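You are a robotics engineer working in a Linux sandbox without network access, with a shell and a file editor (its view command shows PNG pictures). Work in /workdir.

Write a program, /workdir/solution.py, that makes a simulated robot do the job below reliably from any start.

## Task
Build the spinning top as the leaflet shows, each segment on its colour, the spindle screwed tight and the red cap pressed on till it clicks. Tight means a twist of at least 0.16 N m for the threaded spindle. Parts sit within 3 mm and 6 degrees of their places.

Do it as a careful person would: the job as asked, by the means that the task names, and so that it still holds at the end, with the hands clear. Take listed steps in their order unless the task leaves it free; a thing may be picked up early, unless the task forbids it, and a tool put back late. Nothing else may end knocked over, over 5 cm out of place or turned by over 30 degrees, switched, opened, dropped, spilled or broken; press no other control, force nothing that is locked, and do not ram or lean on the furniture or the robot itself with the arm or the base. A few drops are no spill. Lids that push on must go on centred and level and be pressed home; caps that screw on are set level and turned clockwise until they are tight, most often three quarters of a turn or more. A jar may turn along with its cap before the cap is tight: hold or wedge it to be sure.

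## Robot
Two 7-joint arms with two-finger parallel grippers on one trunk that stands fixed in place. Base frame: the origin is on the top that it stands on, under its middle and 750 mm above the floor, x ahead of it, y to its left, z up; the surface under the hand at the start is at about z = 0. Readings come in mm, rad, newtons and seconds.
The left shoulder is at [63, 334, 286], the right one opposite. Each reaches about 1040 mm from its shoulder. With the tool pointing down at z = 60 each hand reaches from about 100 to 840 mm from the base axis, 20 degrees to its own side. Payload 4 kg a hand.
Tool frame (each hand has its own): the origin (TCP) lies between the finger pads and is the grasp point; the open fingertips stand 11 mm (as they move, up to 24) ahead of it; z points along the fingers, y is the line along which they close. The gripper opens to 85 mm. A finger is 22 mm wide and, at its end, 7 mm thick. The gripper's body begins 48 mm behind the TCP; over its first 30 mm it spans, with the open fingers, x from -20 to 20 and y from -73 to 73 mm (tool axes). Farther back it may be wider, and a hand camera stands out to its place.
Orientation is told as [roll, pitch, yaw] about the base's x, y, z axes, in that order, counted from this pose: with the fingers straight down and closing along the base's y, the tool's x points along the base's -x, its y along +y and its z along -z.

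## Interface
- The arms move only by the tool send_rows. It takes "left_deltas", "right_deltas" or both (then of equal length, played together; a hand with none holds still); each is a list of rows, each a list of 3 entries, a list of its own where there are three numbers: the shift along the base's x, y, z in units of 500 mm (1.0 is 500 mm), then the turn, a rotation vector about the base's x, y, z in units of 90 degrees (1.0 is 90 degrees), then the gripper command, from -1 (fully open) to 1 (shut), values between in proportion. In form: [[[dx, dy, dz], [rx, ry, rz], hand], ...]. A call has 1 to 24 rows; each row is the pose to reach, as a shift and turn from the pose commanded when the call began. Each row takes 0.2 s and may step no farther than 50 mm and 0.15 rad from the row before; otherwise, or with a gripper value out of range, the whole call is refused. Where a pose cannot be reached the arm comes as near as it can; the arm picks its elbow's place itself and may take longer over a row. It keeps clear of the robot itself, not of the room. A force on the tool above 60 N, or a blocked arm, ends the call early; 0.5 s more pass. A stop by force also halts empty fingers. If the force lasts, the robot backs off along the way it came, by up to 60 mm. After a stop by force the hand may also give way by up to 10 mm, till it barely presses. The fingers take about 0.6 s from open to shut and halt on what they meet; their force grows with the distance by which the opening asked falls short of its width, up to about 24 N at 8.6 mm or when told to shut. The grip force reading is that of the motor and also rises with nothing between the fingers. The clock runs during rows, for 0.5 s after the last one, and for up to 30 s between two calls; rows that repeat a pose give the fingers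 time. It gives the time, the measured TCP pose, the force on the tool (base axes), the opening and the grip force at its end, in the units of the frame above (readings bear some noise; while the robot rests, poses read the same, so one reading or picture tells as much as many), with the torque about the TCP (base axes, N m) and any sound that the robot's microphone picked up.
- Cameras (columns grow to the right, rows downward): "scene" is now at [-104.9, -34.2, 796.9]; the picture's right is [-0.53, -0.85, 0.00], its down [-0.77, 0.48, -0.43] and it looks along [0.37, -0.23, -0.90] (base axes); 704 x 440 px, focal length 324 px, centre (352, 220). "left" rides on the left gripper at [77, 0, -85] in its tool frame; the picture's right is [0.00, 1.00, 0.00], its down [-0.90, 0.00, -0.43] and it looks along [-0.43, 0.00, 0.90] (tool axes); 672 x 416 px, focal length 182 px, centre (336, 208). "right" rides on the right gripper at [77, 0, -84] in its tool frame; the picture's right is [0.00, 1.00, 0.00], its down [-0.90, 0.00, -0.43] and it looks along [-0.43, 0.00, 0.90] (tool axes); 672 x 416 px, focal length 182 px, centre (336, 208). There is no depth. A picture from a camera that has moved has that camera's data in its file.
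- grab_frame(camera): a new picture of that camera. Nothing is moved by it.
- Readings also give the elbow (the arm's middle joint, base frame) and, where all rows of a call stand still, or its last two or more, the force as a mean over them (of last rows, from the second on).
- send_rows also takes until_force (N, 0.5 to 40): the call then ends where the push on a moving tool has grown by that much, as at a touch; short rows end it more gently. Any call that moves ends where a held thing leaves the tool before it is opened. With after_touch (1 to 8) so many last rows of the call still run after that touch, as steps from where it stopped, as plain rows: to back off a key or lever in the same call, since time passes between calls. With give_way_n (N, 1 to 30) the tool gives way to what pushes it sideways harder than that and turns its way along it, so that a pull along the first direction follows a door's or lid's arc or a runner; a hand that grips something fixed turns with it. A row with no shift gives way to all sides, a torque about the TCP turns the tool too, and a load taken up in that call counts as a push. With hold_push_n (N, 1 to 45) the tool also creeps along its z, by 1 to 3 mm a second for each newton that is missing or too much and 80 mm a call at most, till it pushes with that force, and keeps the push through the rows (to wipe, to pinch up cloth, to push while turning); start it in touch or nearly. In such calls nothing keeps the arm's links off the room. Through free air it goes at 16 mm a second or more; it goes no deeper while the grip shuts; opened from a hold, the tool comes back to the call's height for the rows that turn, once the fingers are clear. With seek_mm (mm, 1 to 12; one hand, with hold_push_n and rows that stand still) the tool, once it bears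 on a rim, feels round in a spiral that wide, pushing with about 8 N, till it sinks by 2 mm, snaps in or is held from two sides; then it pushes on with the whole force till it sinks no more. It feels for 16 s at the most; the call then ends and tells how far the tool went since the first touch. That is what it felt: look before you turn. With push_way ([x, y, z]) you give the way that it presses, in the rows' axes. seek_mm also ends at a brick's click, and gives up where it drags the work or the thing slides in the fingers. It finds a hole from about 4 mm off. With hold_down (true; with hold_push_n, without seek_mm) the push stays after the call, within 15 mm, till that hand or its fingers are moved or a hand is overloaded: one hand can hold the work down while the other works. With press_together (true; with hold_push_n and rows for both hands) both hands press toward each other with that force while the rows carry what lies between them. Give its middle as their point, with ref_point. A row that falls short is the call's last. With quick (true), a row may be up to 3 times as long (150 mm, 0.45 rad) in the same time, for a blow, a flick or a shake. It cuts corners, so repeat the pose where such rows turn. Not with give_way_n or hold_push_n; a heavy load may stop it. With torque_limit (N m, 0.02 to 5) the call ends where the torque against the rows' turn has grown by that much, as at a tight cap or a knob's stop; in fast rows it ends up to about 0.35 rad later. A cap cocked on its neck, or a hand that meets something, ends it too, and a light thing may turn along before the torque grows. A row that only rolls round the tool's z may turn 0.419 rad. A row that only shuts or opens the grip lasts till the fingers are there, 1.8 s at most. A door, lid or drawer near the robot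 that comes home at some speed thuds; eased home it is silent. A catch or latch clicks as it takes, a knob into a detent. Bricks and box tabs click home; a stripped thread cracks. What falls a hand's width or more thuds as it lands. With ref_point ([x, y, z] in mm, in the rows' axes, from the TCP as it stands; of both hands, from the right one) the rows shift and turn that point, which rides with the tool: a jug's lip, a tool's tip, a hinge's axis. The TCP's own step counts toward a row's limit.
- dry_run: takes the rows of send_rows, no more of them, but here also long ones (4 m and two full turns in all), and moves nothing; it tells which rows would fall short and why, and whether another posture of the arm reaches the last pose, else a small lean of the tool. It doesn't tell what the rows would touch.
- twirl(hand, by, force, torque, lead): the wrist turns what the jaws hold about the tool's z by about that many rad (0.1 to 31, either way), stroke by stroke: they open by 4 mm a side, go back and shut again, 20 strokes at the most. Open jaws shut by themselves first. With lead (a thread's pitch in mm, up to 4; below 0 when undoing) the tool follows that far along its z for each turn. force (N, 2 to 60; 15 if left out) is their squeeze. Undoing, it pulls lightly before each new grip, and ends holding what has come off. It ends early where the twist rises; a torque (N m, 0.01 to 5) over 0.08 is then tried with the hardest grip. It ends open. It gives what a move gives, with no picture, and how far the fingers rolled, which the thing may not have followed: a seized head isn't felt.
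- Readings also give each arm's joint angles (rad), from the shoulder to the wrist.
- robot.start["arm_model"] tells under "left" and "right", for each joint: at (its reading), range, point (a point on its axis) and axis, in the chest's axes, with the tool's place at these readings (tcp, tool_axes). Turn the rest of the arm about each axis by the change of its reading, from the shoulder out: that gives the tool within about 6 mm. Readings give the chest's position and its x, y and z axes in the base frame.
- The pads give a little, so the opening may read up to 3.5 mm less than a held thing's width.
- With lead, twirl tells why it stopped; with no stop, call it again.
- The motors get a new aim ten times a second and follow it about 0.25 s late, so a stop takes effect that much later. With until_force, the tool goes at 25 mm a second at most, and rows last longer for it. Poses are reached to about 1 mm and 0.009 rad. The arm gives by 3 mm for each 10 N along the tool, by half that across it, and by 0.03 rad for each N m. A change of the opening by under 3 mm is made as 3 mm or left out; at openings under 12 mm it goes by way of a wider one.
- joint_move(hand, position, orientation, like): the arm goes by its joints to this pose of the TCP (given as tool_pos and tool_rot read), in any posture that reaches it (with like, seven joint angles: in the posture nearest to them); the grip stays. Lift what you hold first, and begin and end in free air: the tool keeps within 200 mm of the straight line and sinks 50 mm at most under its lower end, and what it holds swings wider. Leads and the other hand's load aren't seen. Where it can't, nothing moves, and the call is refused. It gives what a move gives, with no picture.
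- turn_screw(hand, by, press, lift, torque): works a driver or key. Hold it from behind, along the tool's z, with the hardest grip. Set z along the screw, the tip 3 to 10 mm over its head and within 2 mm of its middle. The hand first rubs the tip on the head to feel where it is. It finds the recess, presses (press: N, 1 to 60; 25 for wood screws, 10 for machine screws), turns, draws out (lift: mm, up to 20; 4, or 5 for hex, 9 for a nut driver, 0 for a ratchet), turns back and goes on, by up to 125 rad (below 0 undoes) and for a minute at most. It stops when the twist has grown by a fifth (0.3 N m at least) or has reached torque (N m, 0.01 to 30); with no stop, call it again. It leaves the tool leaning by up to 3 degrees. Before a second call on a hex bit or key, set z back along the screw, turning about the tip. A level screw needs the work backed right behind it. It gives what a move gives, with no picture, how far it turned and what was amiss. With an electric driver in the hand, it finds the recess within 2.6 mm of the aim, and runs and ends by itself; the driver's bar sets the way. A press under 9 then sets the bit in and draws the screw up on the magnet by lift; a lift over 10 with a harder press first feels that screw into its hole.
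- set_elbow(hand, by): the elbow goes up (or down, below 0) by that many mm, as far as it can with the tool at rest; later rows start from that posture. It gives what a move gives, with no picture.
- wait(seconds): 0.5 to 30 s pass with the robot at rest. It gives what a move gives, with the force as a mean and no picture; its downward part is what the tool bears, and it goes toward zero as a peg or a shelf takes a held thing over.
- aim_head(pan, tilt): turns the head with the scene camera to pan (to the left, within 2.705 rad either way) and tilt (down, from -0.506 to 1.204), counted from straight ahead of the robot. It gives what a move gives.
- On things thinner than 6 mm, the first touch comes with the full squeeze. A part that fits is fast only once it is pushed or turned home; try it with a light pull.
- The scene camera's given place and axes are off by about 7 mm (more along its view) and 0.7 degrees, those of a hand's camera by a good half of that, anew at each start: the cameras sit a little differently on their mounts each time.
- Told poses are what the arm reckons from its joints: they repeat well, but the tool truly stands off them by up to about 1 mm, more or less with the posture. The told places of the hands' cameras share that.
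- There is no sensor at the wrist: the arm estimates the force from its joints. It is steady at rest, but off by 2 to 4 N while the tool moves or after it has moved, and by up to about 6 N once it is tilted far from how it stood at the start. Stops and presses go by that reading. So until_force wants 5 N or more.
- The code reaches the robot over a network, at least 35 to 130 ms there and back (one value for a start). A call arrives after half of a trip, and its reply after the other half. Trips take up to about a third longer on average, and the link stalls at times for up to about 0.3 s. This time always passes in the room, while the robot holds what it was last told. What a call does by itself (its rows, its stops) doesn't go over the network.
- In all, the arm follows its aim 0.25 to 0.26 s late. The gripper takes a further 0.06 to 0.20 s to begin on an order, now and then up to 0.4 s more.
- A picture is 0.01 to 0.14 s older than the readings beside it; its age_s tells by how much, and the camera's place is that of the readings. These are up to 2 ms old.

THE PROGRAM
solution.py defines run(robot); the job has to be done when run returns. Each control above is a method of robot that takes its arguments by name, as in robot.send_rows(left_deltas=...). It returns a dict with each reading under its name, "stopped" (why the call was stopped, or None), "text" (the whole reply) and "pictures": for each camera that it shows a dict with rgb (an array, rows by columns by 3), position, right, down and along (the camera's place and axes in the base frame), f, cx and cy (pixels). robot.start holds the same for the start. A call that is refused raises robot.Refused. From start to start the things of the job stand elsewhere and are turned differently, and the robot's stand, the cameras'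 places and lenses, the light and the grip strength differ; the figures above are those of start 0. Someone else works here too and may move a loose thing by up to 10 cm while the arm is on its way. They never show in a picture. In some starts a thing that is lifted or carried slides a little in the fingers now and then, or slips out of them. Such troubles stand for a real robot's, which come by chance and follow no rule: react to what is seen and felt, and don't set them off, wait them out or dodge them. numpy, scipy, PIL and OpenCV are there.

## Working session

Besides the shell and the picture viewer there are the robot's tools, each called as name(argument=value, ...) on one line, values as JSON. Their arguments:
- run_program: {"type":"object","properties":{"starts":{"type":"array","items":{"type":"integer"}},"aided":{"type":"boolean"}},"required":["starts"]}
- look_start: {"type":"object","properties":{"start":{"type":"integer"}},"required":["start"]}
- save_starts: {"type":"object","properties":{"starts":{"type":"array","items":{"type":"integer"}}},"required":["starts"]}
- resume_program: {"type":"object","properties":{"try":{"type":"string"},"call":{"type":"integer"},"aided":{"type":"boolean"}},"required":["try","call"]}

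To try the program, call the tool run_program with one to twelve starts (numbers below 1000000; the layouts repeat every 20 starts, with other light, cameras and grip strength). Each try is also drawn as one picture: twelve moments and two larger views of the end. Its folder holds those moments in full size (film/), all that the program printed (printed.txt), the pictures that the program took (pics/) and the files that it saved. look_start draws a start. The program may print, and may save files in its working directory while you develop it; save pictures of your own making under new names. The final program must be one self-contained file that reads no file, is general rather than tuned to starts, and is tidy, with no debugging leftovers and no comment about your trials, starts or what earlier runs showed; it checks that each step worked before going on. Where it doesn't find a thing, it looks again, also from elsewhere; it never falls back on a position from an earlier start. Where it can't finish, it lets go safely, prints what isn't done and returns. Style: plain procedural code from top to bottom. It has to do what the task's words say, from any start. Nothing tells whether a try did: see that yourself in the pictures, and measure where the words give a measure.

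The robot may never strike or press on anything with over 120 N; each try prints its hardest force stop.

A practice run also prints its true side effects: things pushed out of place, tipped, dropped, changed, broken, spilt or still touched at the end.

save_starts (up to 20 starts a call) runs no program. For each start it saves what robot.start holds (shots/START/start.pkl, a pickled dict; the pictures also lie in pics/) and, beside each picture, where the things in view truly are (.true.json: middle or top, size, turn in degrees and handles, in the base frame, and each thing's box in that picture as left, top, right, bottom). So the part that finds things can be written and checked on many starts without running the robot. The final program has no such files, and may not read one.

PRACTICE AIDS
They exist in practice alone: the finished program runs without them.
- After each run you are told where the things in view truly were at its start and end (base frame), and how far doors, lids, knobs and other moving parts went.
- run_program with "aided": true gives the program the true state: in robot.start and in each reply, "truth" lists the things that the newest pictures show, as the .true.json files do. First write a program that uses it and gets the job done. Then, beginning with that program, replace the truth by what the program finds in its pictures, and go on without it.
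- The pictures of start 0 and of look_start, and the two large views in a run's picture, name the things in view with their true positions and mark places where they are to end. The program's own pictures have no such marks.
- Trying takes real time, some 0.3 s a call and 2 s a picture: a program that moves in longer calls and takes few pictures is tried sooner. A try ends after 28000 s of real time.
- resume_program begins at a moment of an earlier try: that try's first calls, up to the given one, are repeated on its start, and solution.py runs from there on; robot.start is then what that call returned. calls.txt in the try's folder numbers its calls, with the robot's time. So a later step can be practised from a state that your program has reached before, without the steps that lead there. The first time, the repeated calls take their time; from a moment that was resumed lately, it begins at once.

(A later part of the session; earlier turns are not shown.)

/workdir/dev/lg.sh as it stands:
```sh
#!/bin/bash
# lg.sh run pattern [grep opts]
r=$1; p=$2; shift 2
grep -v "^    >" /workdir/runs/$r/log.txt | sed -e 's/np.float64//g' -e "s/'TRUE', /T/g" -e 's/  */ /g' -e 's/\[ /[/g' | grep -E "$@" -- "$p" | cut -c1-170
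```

run_program(starts=[13,14,10,17,18,19], aided=true)

```text
start 13: the program ran to its end; ended at 874 s after 635 calls; force stops 6, the hardest at 72 N; side effects: none; picture: runs/019_start13/film.png
truly, at the start (base frame, mm): ballast weight middle [322.0, 76.0, 13.0], turned 96.0 degrees; colour segment middle [390.0, 188.0, 10.0], turned 90.0 degrees; colour segment middle [113.0, 105.0, 10.0], turned -98.0 degrees; colour segment middle [140.0, -26.0, 10.0], turned -62.0 degrees; dome lid middle [289.0, -425.0, 18.0], turned -101.0 degrees; threaded spindle middle [131.0, -240.0, 10.0], turned -123.0 degrees; end cap middle [259.0, -282.0, 11.0], turned 29.0 degrees; leaflet middle [533.0, -141.0, 133.0], turned -91.0 degrees; spinning top body middle [293.0, -90.0, 62.0], turned -90.0 degrees; wafer cone middle [387.0, -832.0, 49.0], turned -90.0 degrees; wafer rim middle [277.0, -815.0, 9.0], turned -98.0 degrees; wafer cone middle [387.0, -900.0, 49.0], turned -90.0 degrees; wooden cone stand middle [387.0, -900.0, 33.0], turned -90.0 degrees
truly, at the end (base frame, mm): ballast weight middle [292.0, -90.0, 68.0], turned 93.0 degrees; colour segment middle [328.0, 140.0, 16.0], turned -146.0 degrees; colour segment middle [113.0, 105.0, 10.0], turned -98.0 degrees; colour segment middle [140.0, -26.0, 10.0], turned -62.0 degrees; dome lid middle [289.0, -425.0, 18.0], turned -101.0 degrees; grip sleeve middle [97.0, -402.0, 19.0], turned 154.0 degrees; threaded spindle middle [131.0, -240.0, 10.0], turned -123.0 degrees; end cap middle [259.0, -282.0, 11.0], turned 29.0 degrees
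Setback: the ballast slipped out of the fingers
Setback: the ballast slipped out of the fingers
Setback: the ballast slipped out of the fingers
Setback: the red slipped out of the fingers
Setback: the red is not where it was seen
Setback: the left arm was stopped: stopped in row 10 (left hand): the force on the tool passed its limit at 70 N (the readings are from after the stop); the commanded pose is now the measured one
Setback: the left arm was stopped: stopped in row 10 (left hand): the force on the tool passed its limit at 71 N (the readings are from after the stop); the commanded pose is now the measured one
Setback: the left arm was stopped: stopped in row 10 (left hand): the force on the tool passed its limit at 69 N (the readings are from after the stop); the commanded pose is now the measured one
Setback: the left arm fell short
Setback: the left arm was stopped: stopped in row 10 (left hand): the force on the tool passed its limit at 68 N (the readings are from after the stop); the commanded pose is now the measured one
Setback: the left arm was stopped: stopped in row 10 (left hand): the force on the tool passed its limit at 69 N (the readings are from after the stop); the commanded pose is now the measured one
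Setback: the left arm was stopped: stopped in row 10 (left hand): the force on the tool passed its limit at 72 N (the readings are from after the stop); the commanded pose is now the measured one
Not done: red, yellow, blue, lid, spindle, sleeve, cap

start 14: the program ran to its end; ended at 966 s after 511 calls; force stops 0; side effects: none; picture: runs/019_start14/film.png
truly, at the start (base frame, mm): ballast weight middle [315.0, 250.0, 13.0], turned -173.0 degrees; colour segment middle [190.0, 302.0, 10.0], turned 157.0 degrees; colour segment middle [343.0, 453.0, 10.0], turned 35.0 degrees; colour segment middle [388.0, 136.0, 10.0], turned 10.0 degrees; dome lid middle [312.0, -82.0, 18.0], turned -42.0 degrees; grip sleeve middle [188.0, 156.0, 19.0], turned 143.0 degrees; threaded spindle middle [180.0, -176.0, 10.0], turned 131.0 degrees; end cap middle [491.0, -169.0, 11.0], turned 142.0 degrees; spinning top body middle [293.0, 110.0, 62.0], turned -90.0 degrees; leaflet middle [565.0, 154.0, 133.0], turned -95.0 degrees
truly, at the end (base frame, mm): colour segment middle [294.0, 80.0, 74.0], turned -91.0 degrees; colour segment middle [319.0, 126.0, 74.0], turned 30.0 degrees; colour segment middle [268.0, 125.0, 74.0], turned 151.0 degrees; dome lid middle [293.0, 110.0, 86.0], turned 90.0 degrees; grip sleeve middle [293.0, 110.0, 139.0], turned 27.0 degrees; threaded spindle middle [293.0, 110.0, 137.0], turned -93.0 degrees; end cap middle [293.0, 110.0, 172.0], turned -39.0 degrees; wafer cone middle [387.0, -632.0, 49.0], turned -90.0 degrees; wafer rim middle [277.0, -615.0, 9.0], turned -98.0 degrees; wafer cone middle [387.0, -700.0, 49.0], turned -90.0 degrees; wooden cone stand middle [387.0, -700.0, 33.0], turned -90.0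 degrees; wafer cone middle [387.0, -768.0, 49.0], turned -90.0 degrees
Setback: the red slipped out of the fingers
Setback: the blue slipped out of the fingers
The top is built.

start 10: the program ran to its end; ended at 1212 s after 703 calls; force stops 0; side effects: none; picture: runs/019_start10/film.png
truly, at the start (base frame, mm): ballast weight middle [22.0, 174.0, 13.0], turned 8.0 degrees; colour segment middle [259.0, 217.0, 10.0], turned -3.0 degrees; colour segment middle [132.0, 235.0, 10.0], turned -70.0 degrees; colour segment middle [203.0, 102.0, 10.0], turned -90.0 degrees; dome lid middle [264.0, -422.0, 18.0], turned -169.0 degrees; grip sleeve middle [-68.0, -240.0, 19.0], turned 8.0 degrees; threaded spindle middle [102.0, -126.0, 10.0], turned -97.0 degrees; end cap middle [184.0, -286.0, 11.0], turned 52.0 degrees; leaflet middle [418.0, 40.0, 133.0], turned -96.0 degrees; spinning top body middle [143.0, 10.0, 62.0], turned -90.0 degrees
truly, at the end (base frame, mm): ballast weight middle [143.0, 10.0, 68.0], turned -117.0 degrees; colour segment middle [144.0, -20.0, 74.0], turned -90.0 degrees; colour segment middle [169.0, 25.0, 74.0], turned 30.0 degrees; colour segment middle [118.0, 25.0, 74.0], turned 151.0 degrees; dome lid middle [143.0, 10.0, 86.0], turned 90.0 degrees; grip sleeve middle [144.0, 10.0, 139.0], turned 91.0 degrees; threaded spindle middle [143.0, 10.0, 137.0], turned -160.0 degrees; end cap middle [143.0, 10.0, 172.0], turned 164.0 degrees; wafer cone middle [237.0, -732.0, 49.0], turned -90.0 degrees; wafer cone middle [237.0, -800.0, 49.0], turned -90.0 degrees; wafer rim middle [127.0, -715.0, 9.0], turned -98.0 degrees; wooden cone stand middle [237.0, -800.0, 33.0], turned -90.0 degrees
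The top is built.

start 17: the program ran to its end; ended at 730 s after 366 calls; force stops 0; side effects: none; picture: runs/019_start17/film.png
truly, at the start (base frame, mm): ballast weight middle [297.0, 347.0, 13.0], turned 32.0 degrees; colour segment middle [111.0, 153.0, 10.0], turned 112.0 degrees; colour segment middle [319.0, 503.0, 10.0], turned -92.0 degrees; colour segment middle [238.0, 228.0, 10.0], turned 10.0 degrees; dome lid middle [190.0, -192.0, 18.0], turned -36.0 degrees; grip sleeve middle [305.0, -123.0, 19.0], turned -91.0 degrees; threaded spindle middle [352.0, -248.0, 10.0], turned -16.0 degrees; end cap middle [134.0, -18.0, 11.0], turned -16.0 degrees; leaflet middle [530.0, 92.0, 133.0], turned -71.0 degrees; spinning top body middle [293.0, 110.0, 62.0], turned -90.0 degrees
truly, at the end (base frame, mm): ballast weight middle [293.0, 109.0, 68.0], turned -87.0 degrees; colour segment middle [293.0, 80.0, 74.0], turned -90.0 degrees; colour segment middle [319.0, 125.0, 74.0], turned 30.0 degrees; colour segment middle [267.0, 125.0, 74.0], turned 149.0 degrees; dome lid middle [293.0, 110.0, 86.0], turned 30.0 degrees; grip sleeve middle [293.0, 110.0, 139.0], turned 42.0 degrees; threaded spindle middle [293.0, 110.0, 137.0], turned 66.0 degrees; end cap middle [293.0, 110.0, 172.0], turned -13.0 degrees; wafer cone middle [387.0, -632.0, 49.0], turned -90.0 degrees; wafer rim middle [277.0, -615.0, 9.0], turned -98.0 degrees; wafer cone middle [387.0, -700.0, 49.0], turned -90.0 degrees; wooden cone stand middle [387.0, -700.0, 33.0], turned -90.0 degrees; wafer cone middle [387.0, -768.0, 49.0], turned -90.0 degrees
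The top is built.

start 18: the program ran to its end; ended at 695 s after 340 calls; force stops 0; side effects: none; picture: runs/019_start18/film.png
truly, at the start (base frame, mm): ballast weight middle [224.0, 96.0, 13.0], turned -137.0 degrees; colour segment middle [177.0, 192.0, 10.0], turned 2.0 degrees; colour segment middle [396.0, 231.0, 10.0], turned 136.0 degrees; colour segment middle [351.0, 123.0, 10.0], turned 155.0 degrees; dome lid middle [71.0, -166.0, 18.0], turned -28.0 degrees; grip sleeve middle [279.0, -157.0, 19.0], turned 70.0 degrees; threaded spindle middle [482.0, -400.0, 10.0], turned -33.0 degrees; end cap middle [333.0, -313.0, 11.0], turned 137.0 degrees; leaflet middle [553.0, 54.0, 133.0], turned -91.0 degrees; spinning top body middle [293.0, -40.0, 62.0], turned -90.0 degrees
truly, at the end (base frame, mm): ballast weight middle [294.0, -40.0, 68.0], turned 92.0 degrees; colour segment middle [294.0, -69.0, 74.0], turned -91.0 degrees; colour segment middle [319.0, -24.0, 74.0], turned 31.0 degrees; colour segment middle [267.0, -25.0, 74.0], turned 150.0 degrees; dome lid middle [293.0, -40.0, 86.0], turned 150.0 degrees; grip sleeve middle [293.0, -39.0, 139.0], turned 118.0 degrees; threaded spindle middle [293.0, -40.0, 137.0], turned 43.0 degrees; end cap middle [293.0, -40.0, 172.0], turned -99.0 degrees; wafer cone middle [387.0, -782.0, 49.0], turned -90.0 degrees; wafer rim middle [277.0, -765.0, 9.0], turned -98.0 degrees
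The top is built.

start 19: the program ran to its end; ended at 791 s after 388 calls; force stops 0; side effects: none; picture: runs/019_start19/film.png
truly, at the start (base frame, mm): ballast weight middle [370.0, -145.0, 13.0], turned 52.0 degrees; colour segment middle [449.0, 408.0, 10.0], turned 111.0 degrees; colour segment middle [402.0, 24.0, 10.0], turned 179.0 degrees; colour segment middle [303.0, 168.0, 10.0], turned 94.0 degrees; dome lid middle [61.0, -114.0, 18.0], turned 177.0 degrees; grip sleeve middle [275.0, -411.0, 19.0], turned -20.0 degrees; threaded spindle middle [242.0, -111.0, 10.0], turned 161.0 degrees; end cap middle [159.0, -254.0, 11.0], turned 65.0 degrees; leaflet middle [536.0, 99.0, 133.0], turned -91.0 degrees; spinning top body middle [293.0, 10.0, 62.0], turned -90.0 degrees; wafer cone middle [387.0, -732.0, 49.0], turned -90.0 degrees
truly, at the end (base frame, mm): ballast weight middle [292.0, 10.0, 68.0], turned -61.0 degrees; colour segment middle [293.0, -20.0, 74.0], turned -91.0 degrees; colour segment middle [319.0, 24.0, 74.0], turned 31.0 degrees; colour segment middle [266.0, 24.0, 74.0], turned 150.0 degrees; dome lid middle [293.0, 10.0, 86.0], turned -90.0 degrees; grip sleeve middle [294.0, 10.0, 139.0], turned -154.0 degrees; threaded spindle middle [293.0, 10.0, 137.0], turned 67.0 degrees; end cap middle [293.0, 10.0, 172.0], turned -1.0 degrees; wafer cone middle [387.0, -732.0, 49.0], turned -90.0 degrees; wafer rim middle [277.0, -715.0, 9.0], turned -98.0 degrees; wafer cone middle [387.0, -800.0, 49.0], turned -90.0 degrees
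The top is built.
```

```bash
cd /workdir; dev/lg.sh 019_start13 'SETBACK|away|rests|plan|gripped|measure|no travel|dry|search' | cut -c1-190 | head -60
```

```text
search ('ballast', 'red', 'yellow', 'blue', 'lid', 'spindle', 'sleeve', 'cap') {'yellow': [114.0, 110.0], 'lid': [286.0, -424.0], 'sleeve': [100.0, -405.0], 'blue': [138.
search ['ballast'] {'lid': [286.0, -424.0], 'yellow': [114.0, 110.0], 'blue': [138.0, -22.0], 'ballast': [322.0, 76.0], 'red': [390.0, 183.0], 'spindle': [148.0, -211.0],
plan ballast left 0 0 fit [322.05, 76.4, 34.4, 0.0, 0.0]
 measure ballast 1 [([321.92, 76.39, 0.0], 0, 0, 0.94), ([321.93, 76.38, 0.0], 0, 0, 0.93)] 95.2 (T[322.0, 76.0, 13.0], 96.0, 0)
 gripped 19.4 22.7 [-0.6 -0.2 -0.6]
SETBACK the ballast slipped out of the fingers 111.8
 away [array([327.8 , 89.1 , 165.6 , -4.19, -0. ])] 111.8
 rests [('t weight', [356.0, 94.0, 13.0], -130.0, 0)]
search ['ballast'] {'lid': [286.0, -424.0], 'yellow': [114.0, 109.0], 'blue': [138.0, -22.0], 'red': [391.0, 183.0], 'spindle': [148.0, -211.0], 'ballast': [356.0, 94.0],
 measure ballast 3 [([355.13, 93.8, 0.0], 0, 0, 0.85), ([355.13, 93.8, 0.0], 0, 0, 0.85)] 166.9 (T[356.0, 94.0, 13.0], -130.0, 0)
plan ballast left 45 0 fit [355.13, 93.8, 34.4, 0.69, 0.0]
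 measure ballast 1 [([355.27, 94.19, 0.0], 0, 0, 1.0), ([355.27, 94.18, 0.0], -6, 0, 0.98)] 171.2 (T[356.0, 94.0, 13.0], -130.0, 0)
 gripped 18.6 22.5 [-0.2 -0.4 0. ]
SETBACK the ballast slipped out of the fingers 180.3
 away [array([348.5 , 74.8 , 64.5 , 1.25, -0. ])] 180.3
 rests [('t weight', [352.0, 84.0, 13.0], -111.0, 0)]
search ['ballast'] {'lid': [286.0, -424.0], 'yellow': [114.0, 110.0], 'blue': [138.0, -22.0], 'red': [390.0, 183.0], 'spindle': [148.0, -212.0], 'ballast': [351.0, 85.0],
 measure ballast 3 [([350.82, 83.92, 0.0], 0, 0, 0.79), ([350.82, 83.92, 0.0], 0, 0, 0.79)] 235.1 (T[352.0, 84.0, 13.0], -111.0, 0)
plan ballast left 75 0 fit [350.82, 83.92, 34.4, 1.31, 0.0]
 measure ballast 1 [([351.34, 83.96, 0.0], 0, 0, 0.97), ([351.3, 83.95, 0.0], 0, 0, 0.97)] 240.8 (T[352.0, 84.0, 13.0], -111.0, 0)
 gripped 19.4 23.0 [-1. 0.6 -0.5]
SETBACK the ballast slipped out of the fingers 247.2
 away [array([351. , 83.6 , 64.2 , 1.31, -0. ])] 247.2
 rests [('t weight', [351.0, 84.0, 13.0], -117.0, 0)]
search ['ballast'] {'yellow': [114.0, 110.0], 'lid': [286.0, -424.0], 'blue': [138.0, -22.0], 'red': [390.0, 183.0], 'ballast': [351.0, 84.0], 'spindle': [149.0, -212.0],
 measure ballast 3 [([281.4, 15.24, 0.0], 0, 0, 0.72)] 302.4 (T[282.0, 15.0, 13.0], -132.0, 0)
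plan ballast left 255 0 fit [281.4, 15.24, 34.4, 4.45, 0.0]
 measure ballast 1 [([281.87, 14.5, 0.0], 0, 0, 1.23), ([281.87, 14.51, 0.0], 0, 0, 1.23)] 316.3 (T[282.0, 15.0, 13.0], -132.0, 0)
 gripped 19.4 23.5 [-1.4 1. -0.7]
search ['red'] {'yellow': [114.0, 110.0], 'lid': [286.0, -424.0], 'blue': [138.0, -22.0], 'red': [391.0, 183.0], 'spindle': [148.0, -212.0], 'cap': [258.0, -282.0], 'slee
plan red left 180 0 fit [390.57, 182.81, 34.0, 4.64, 0.0]
 measure red 1 [([389.93, 182.79, 0.0], -270, 0, 1.25), ([389.93, 182.79, 0.0], -270, 0, 1.25)] 354.0 (T[390.0, 188.0, 10.0], 90.0, 0)
 gripped 12.2 22.6 [-0.6 0.2 -0.7]
SETBACK the red slipped out of the fingers 372.7
 away [array([324.5 , 131.3 , 164.3 , 1.56, 0. ])] 372.7
 rests [(' segment', [328.0, 140.0, 16.0], -146.0, 90), (' segment', [113.0, 105.0, 10.0], -98.0, 0), (' segment', [140.0, -26.0, 10.0], -62.0, 0)]
search ['red'] {'lid': [286.0, -424.0], 'yellow': [114.0, 110.0], 'blue': [138.0, -22.0], 'spindle': [148.0, -211.0], 'cap': [258.0, -283.0], 'sleeve': [103.0, -407.0], '
 measure red 3 [] 462.1 (T[328.0, 140.0, 16.0], -146.0, 90)
SETBACK the red is not where it was seen 462.1
 away [array([326.5 , 153.6 , 100.5 , 0.52, -0. ])] 462.1
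 rests [(' segment', [328.0, 140.0, 16.0], -146.0, 90), (' segment', [113.0, 105.0, 10.0], -98.0, 0), (' segment', [140.0, -26.0, 10.0], -62.0, 0)]
SETBACK the left arm was stopped: stopped in row 10 (left hand): the force on the tool passed its limit at 70 N (the readings are from after the stop); the commanded pose
 away [array([258.7 , 529.9 , 319.4 , -2.41, 0.13])] 536.7
 rests [(' segment', [328.0, 140.0, 16.0], -146.0, 90), (' segment', [113.0, 105.0, 10.0], -98.0, 0), (' segment', [140.0, -26.0, 10.0], -62.0, 0)]
SETBACK the left arm was stopped: stopped in row 10 (left hand): the force on the tool passed its limit at 71 N (the readings are from after the stop); the commanded pose
 away [array([259.6 , 526.7 , 318.3 , -2.39, 0.12])] 605.3
 rests [(' segment', [328.0, 140.0, 16.0], -146.0, 90), (' segment', [113.0, 105.0, 10.0], -98.0, 0), (' segment', [140.0, -26.0, 10.0], -62.0, 0)]
SETBACK the left arm was stopped: stopped in row 10 (left hand): the force on the tool passed its limit at 69 N (the readings are from after the stop); the commanded pose
 away [array([252.8 , 535.6 , 312.1 , -2.39, 0.16])] 671.6
SETBACK the left arm fell short 674.0
 away [array([351.4 , 396.8 , 386. , -2.88, -0.05])] 674.0
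 rests [(' segment', [328.0, 140.0, 16.0], -146.0, 90), (' segment', [113.0, 105.0, 10.0], -98.0, 0), (' segment', [140.0, -26.0, 10.0], -62.0, 0)]
SETBACK the left arm was stopped: stopped in row 10 (left hand): the force on the tool passed its limit at 68 N (the readings are from after the stop); the commanded pose
 away [array([258.9 , 527. , 320.2 , -2.38, 0.11])] 742.1
 rests [(' segment', [328.0, 140.0, 16.0], -146.0, 90), (' segment', [113.0, 105.0, 10.0], -98.0, 0), (' segment', [140.0, -26.0, 10.0], -62.0, 0)]
SETBACK the left arm was stopped: stopped in row 10 (left hand): the force on the tool passed its limit at 69 N (the readings are from after the stop); the commanded pose
 away [array([258.3 , 530.8 , 318.4 , -2.41, 0.12])] 808.4
 rests [(' segment', [328.0, 140.0, 16.0], -146.0, 90), (' segment', [113.0, 105.0, 10.0], -98.0, 0), (' segment', [140.0, -26.0, 10.0], -62.0, 0)]
SETBACK the left arm was stopped: stopped in row 10 (left hand): the force on the tool passed its limit at 72 N (the readings are from after the stop); the commanded pose
 away [array([258.9 , 533.2 , 321.6 , -2.42, 0.15])] 871.7
```

View /workdir/runs/019_start13/film.png

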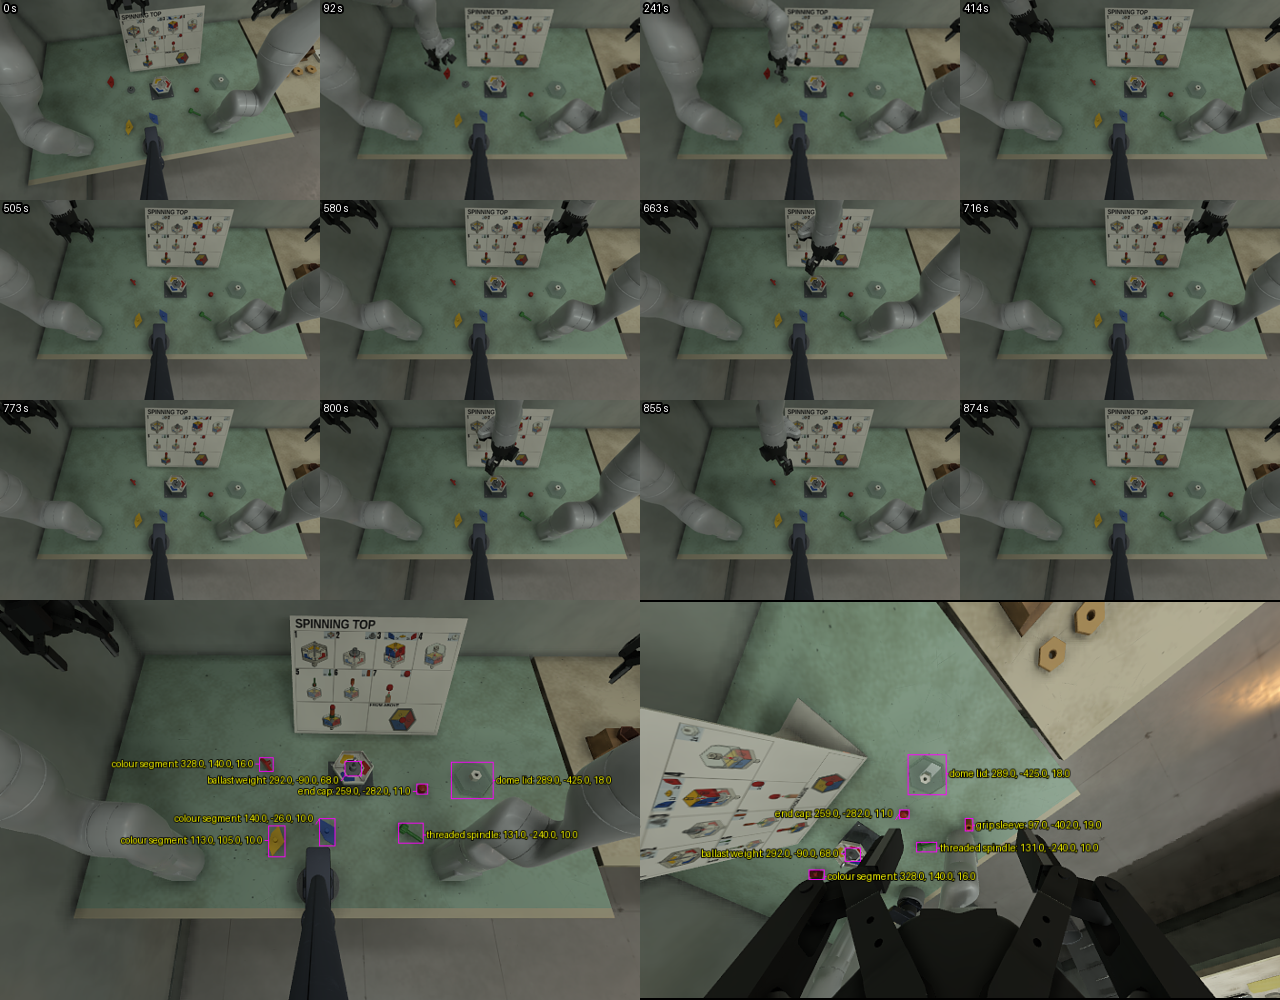

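```bash
cd /workdir; dev/lg.sh 019_start10 'plan|aside|no travel|dry|twirl' | cut -c1-110 | awk '{k=$1" "$2; if (k==p) c++; else c=0; p=k; if (c<4) print}' | head -40; dev/lg.sh 019_start14 'SETBACK' -B2 -A2 | cut -c1-120; cat tmp/cover0.txt | head -64
```

```text
plan ballast right 15 0 fit [25.87, 176.26, 34.4, 0.21, 0.0]
plan red right 0 0 fit [258.82, 215.69, 34.0, -0.1, 0.0]
plan yellow right 197 0 fit [135.1, 239.34, 34.0, 2.16, 0.0]
plan blue right 0 0 fit [205.57, 105.71, 34.0, -1.68, 0.0]
plan lid right 120 -20 -20 [258.82, -429.14, 49.42, 2.27, -0.35]
 aside [373.84 -423.04 48.8 2.88 -0.35]
plan lid right 0 0 fit [365.25, -419.84, 47.11, 0.78, 0.0]
plan spindle left 180 -30 70 [108.55, -130.67, 28.71, 2.56, -0.52]
 aside [345.61 -275.29 39.34 2.88 1.22]
plan spindle left 90 0 fit [365.3, -279.99, 27.52, 1.31, 0.0]
 twirl None 9.8 [142.2 10.5 137.8 -4.29 0. ] [1.489, 0.305, 0.201, 2.138, 3.067, -0.705, 3.054] [(17.0, 142.0)
 twirl None 4.6 [141.2 10.3 138.1 -4.3 -0. ] [1.47, 0.304, 0.18, 2.136, 3.068, -0.709, 3.053] [(113.0, 141.0),
 twirl None 4.6 [141.4 10.1 136.4 -4.29 -0.01] [1.459, 0.314, 0.169, 2.128, 3.068, -0.717, 3.053] [(-150.0, 14
 twirl None 5.7 [140.7 10.3 135.6 -4.3 -0. ] [1.496, 0.312, 0.201, 2.138, 3.067, -0.703, 3.049] [(-113.0, 139.
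 twirl the twist at the wrist rose to the torque asked for 1.0 [142.5 10.6 133.8 -1.06 -0. ] [1.986, 0.396, 0.
 twirl the twist at the wrist rose to the torque asked for 0.0 [142.7 10.4 133.6 -4.4 0. ] [1.881, 0.365, 0.72
 dry left hand would fall short: row 15, 22, 23, 24 (row 15: the arm would meet the robot's body; short by 45.
 no travel left [292.5 511.4 380.2 -2.48 0. ] [-72.52 -237.33 108.25 0. 0. ] [63.17 3.97]
 dry left hand would fall short: row 15, 22, 23, 24 (row 15: the arm would meet the robot's body; short by 16.
 no travel left [292.6 511.4 380.1 -2.48 0. ] [-72.52 -237.33 108.25 0.26 0. ] [63.17 3.97]
 dry left hand would fall short: row 14, 18, 21, 22, 23, 24 (row 14: the arm would meet the robot's body; shor
 no travel left [292.6 511.4 380.1 -2.48 0. ] [-72.52 -237.33 108.25 0.52 0. ] [63.17 3.97]
 dry left hand would fall short: row 8, 9, 10, 11, 12, 13, 14, 15, 16, 17, 18, 19, 20, 21, 22, 23, 24 (row 8: 
 dry left hand would fall short: row 9, 10, 11, 12, 13, 14, 15, 16, 17, 18, 19, 20, 21, 22, 23, 24 (row 9: the
 no travel left [292.6 511.4 380.1 -2.48 0. ] [-72.52 -237.33 108.25 0.79 0. ] [63.17 3.97]
 dry left hand would fall short: row 9, 10, 11, 12, 13, 14, 15, 16, 17, 18, 19, 20, 21, 22, 23, 24 (row 9: the
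 dry left hand would fall short: row 8, 9, 10, 11, 12, 13, 14, 15, 16, 17, 18, 19, 20, 21, 22, 23, 24 (row 8: 
 dry left hand would fall short: row 9, 10, 11, 12, 13, 14, 15, 16, 17, 18, 19, 20, 21, 22, 23, 24 (row 9: the
 dry left hand would fall short: row 9, 10, 11, 12, 13, 14, 15, 16, 17, 18, 19, 20, 21, 22, 23, 24 (row 9: the
 no travel left [292.6 511.4 380.1 -2.48 0. ] [-72.52 -237.33 108.25 1.05 0. ] [63.17 3.97]
 dry left hand would fall short: row 9, 10, 11, 12, 13, 14, 15, 16, 17, 18, 19, 20, 21, 22, 23, 24 (row 9: the
 dry left hand would fall short: row 9, 10, 11, 12, 13, 14, 15, 16, 17, 18, 19, 20, 21, 22, 23, 24 (row 9: the
 dry left hand would fall short: row 9, 10, 11, 12, 13, 14, 15, 16, 17, 18, 19, 20, 21, 22, 23, 24 (row 9: the
 dry left hand would fall short: row 8, 9, 10, 11, 12, 13, 14, 15, 16, 17, 18, 19, 20, 21, 22, 23, 24 (row 8: 
 no travel left [292.6 511.4 380.1 -2.48 0. ] [-72.52 -237.33 108.25 1.31 0. ] [63.17 3.97]
 dry left hand would fall short: row 9, 10, 11, 12, 13, 14, 15, 16, 17, 18, 19, 20, 21, 22, 23, 24 (row 9: the
 dry left hand would fall short: row 9, 10, 11, 12, 13, 14, 15, 16, 17, 18, 19, 20, 21, 22, 23, 24 (row 9: the
 dry left hand would fall short: row 9, 10, 11, 12, 13, 14, 15, 16, 17, 18, 19, 20, 21, 22, 23, 24 (row 9: the
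 dry left hand would fall short: row 9, 10, 11, 12, 13, 14, 15, 16, 17, 18, 19, 20, 21, 22, 23, 24 (row 9: the
 no travel left [292.6 511.4 380.1 -2.48 0. ] [-72.52 -237.33 108.25 1.57 0. ] [63.17 3.97]
 gripped 11.9 28.4 [2.9 1. 3.1]
 held [-1.08 0.25 34.95] 1.0 (T[-0.3, 1.2, 0.0], 0, 0.0)
SETBACK the red slipped out of the fingers 173.2
 away [array([223.2 , 238.3 , 63.9 , -2.07, -0. ])] 173.2
 rests [(' segment', [216.0, 243.0, 10.0], -133.0, 0), (' segment', [343.0, 453.0, 10.0], 35.0, 0), (' segment', [388.0,
--
 gripped 11.9 28.8 [1.4 -1.2 2.5]
 held [-1.54 0.25 34.34] 0.87 (T[-0.9, 0.8, 0.0], 0, -0.4)
SETBACK the blue slipped out of the fingers 347.1
 away [array([383.9 , 136. , 64.2 , -2.96, -0. ])] 347.1
 rests [(' segment', [293.0, 81.0, 74.0], -90.0, 0), (' segment', [319.0, 125.0, 74.0], 30.0, 0), (' segment', [388.0, 1
start 0 [ 293. -190.    0.] [554.  -96.    0.1] [ -40.  760. -820.  460.]
ballast 0 179s
 593 |00001          00000000|
 543 |00000          00000000|
 493 |00000          00000000|
 443 |00000          00000000|
 393 |00000000000000000000000|
 343 |0000000000   0000000000|
 293 |1110000000   0r11000000|
 243 |1r00000000   0011100000|
 193 |10000000000000011110000|
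 143 |11100000000001111110000|
  93 |   0000110001   1111000|
  43 |   0000  0001   1111000|
  -7 |X 1000   000r1 11110000|
red 0 182s
 593 |00001          00000000|
 543 |00001          00000000|
 493 |00000          00000000|
 443 |00000          00000000|
 393 |00000000000000000000000|
 343 |0000000000    000000000|
 293 |1110000000    011000000|
 243 |1r00000000    011100000|
 193 |10000000000000011110000|
 143 |1 100000000001 11110000|
  93 |   0000110001   1111000|
  43 |   000   0001   1111000|
  -7 |  1000    00r1  1110000|
lid 0 76s
 593 |0000           00000000|
 543 |0000           00000000|
 493 |0000           00000000|
 443 |0000           00000000|
 393 |0000          000000000|
 343 |000000000     000000000|
 293 |111000000     r10000000|
 243 |110000000     011100000|
 193 |100000000     011110000|
 143 |   0000000000   1110000|
  93 |   0000  0001    110000|
  43 |   100    00     110000|
  -7 |   000    00r   1110000|
```

```bash
cd /workdir; dev/lg.sh 019_start10 'twirl|  start| start' | cut -c1-175; dev/lg.sh 018_start10 'twirl| start' | cut -c1-175;  dev/lg.sh 019_start10 'no travel' -c; dev/lg.sh 019_start10 'plan (sleeve|cap)|aside' | cut -c1-100; sed -n 65,140p tmp/cover0.txt | grep -v '|[0-9 ]*|'
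```

```text
 start [142.9 10.2 139.1 -4.19 -0. ] [2.105, 0.449, 1.058, 2.152, 2.606, -0.833, -2.806]
 twirl None 9.8 [142.2 10.5 137.8 -4.29 0. ] [1.489, 0.305, 0.201, 2.138, 3.067, -0.705, 3.054] [(17.0, 142.0), (-90.0, 62.0)]
 twirl None 4.6 [141.2 10.3 138.1 -4.3 -0. ] [1.47, 0.304, 0.18, 2.136, 3.068, -0.709, 3.053] [(113.0, 141.0), (-90.0, 62.0)]
 twirl None 4.6 [141.4 10.1 136.4 -4.29 -0.01] [1.459, 0.314, 0.169, 2.128, 3.068, -0.717, 3.053] [(-150.0, 141.0), (-90.0, 62.0)]
 twirl None 5.7 [140.7 10.3 135.6 -4.3 -0. ] [1.496, 0.312, 0.201, 2.138, 3.067, -0.703, 3.049] [(-113.0, 139.0), (-90.0, 62.0)]
 twirl None 7.3 [142.2 10.4 134.5 -4.15 -0. ] [1.41, 0.312, 0.122, 2.138, 3.077, -0.696, 2.902] [(-169.0, 138.0), (-90.0, 62.0)]
 twirl None 5.5 [142.3 10.2 133. -4.16 -0. ] [1.485, 0.318, 0.202, 2.14, 3.054, -0.695, 2.93] [(-123.0, 137.0), (-90.0, 62.0)]
 twirl the twist at the wrist rose to the torque asked for 1.0 [142.5 10.6 133.8 -1.06 -0. ] [1.986, 0.396, 0.867, 2.161, 2.707, -0.761, 0.223] [(-158.0, 137.0), (-90.0, 
 twirl the twist at the wrist rose to the torque asked for 0.0 [142.7 10.4 133.6 -4.4 0. ] [1.881, 0.365, 0.724, 2.159, 2.78, -0.733, -2.796] [(-164.0, 138.0), (-94.0, 63
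 start [142.8 10. 138.9 -4.2 0. ] [1.452, 0.302, 0.175, 2.136, -0.084, 0.709, -0.166]
 twirl None 16.9 [142.9 10.5 137.1 -2.26 -0.01] [0.403, 0.876, -1.496, 2.107, 0.969, 1.173, 3.046] [(22.0, 142.0), (-94.0, 63.0)]
 twirl None 33.9 [142.8 10.1 134.5 -2.27 -0.01] [0.408, 0.874, -1.484, 2.11, 0.974, 1.162, 3.051] [(137.0, 139.0), (-94.0, 63.0)]
 twirl the twist at the wrist rose to the torque asked for 37.7 [142.4 10.6 133.9 -1.36 -0. ] [0.473, 0.66, -1.239, 2.115, 0.799, 0.953, 2.334] [(-107.0, 137.0), (-90.0, 
 twirl the twist at the wrist rose to the torque asked for 38.0 [142.7 9.9 133.4 -4.59 0. ] [1.71, 0.332, 0.501, 2.155, -0.244, 0.703, 0.407] [(-110.0, 137.0), (-90.0, 62
53
 aside [373.84 -423.04 48.8 2.88 -0.35]
 aside [345.61 -275.29 39.34 2.88 1.22]
plan sleeve right 285 -20 -20 [-73.79, -232.57, 40.55, 4.97, -0.35]
 aside [369.4 -281.83 39.29 2.88 -0.35]
plan sleeve right 165 0 fit [365.11, -279.12, 38.25, 0.79, 0.0]
plan cap left 15 30 30 [189.48, -284.91, 29.3, 0.31, 0.52]
 aside [200.52 -174.43 29.52 0. 0.52]
plan cap left 0 0 fit [190.54, -175.12, 27.02, -0.26, 0.0]
```

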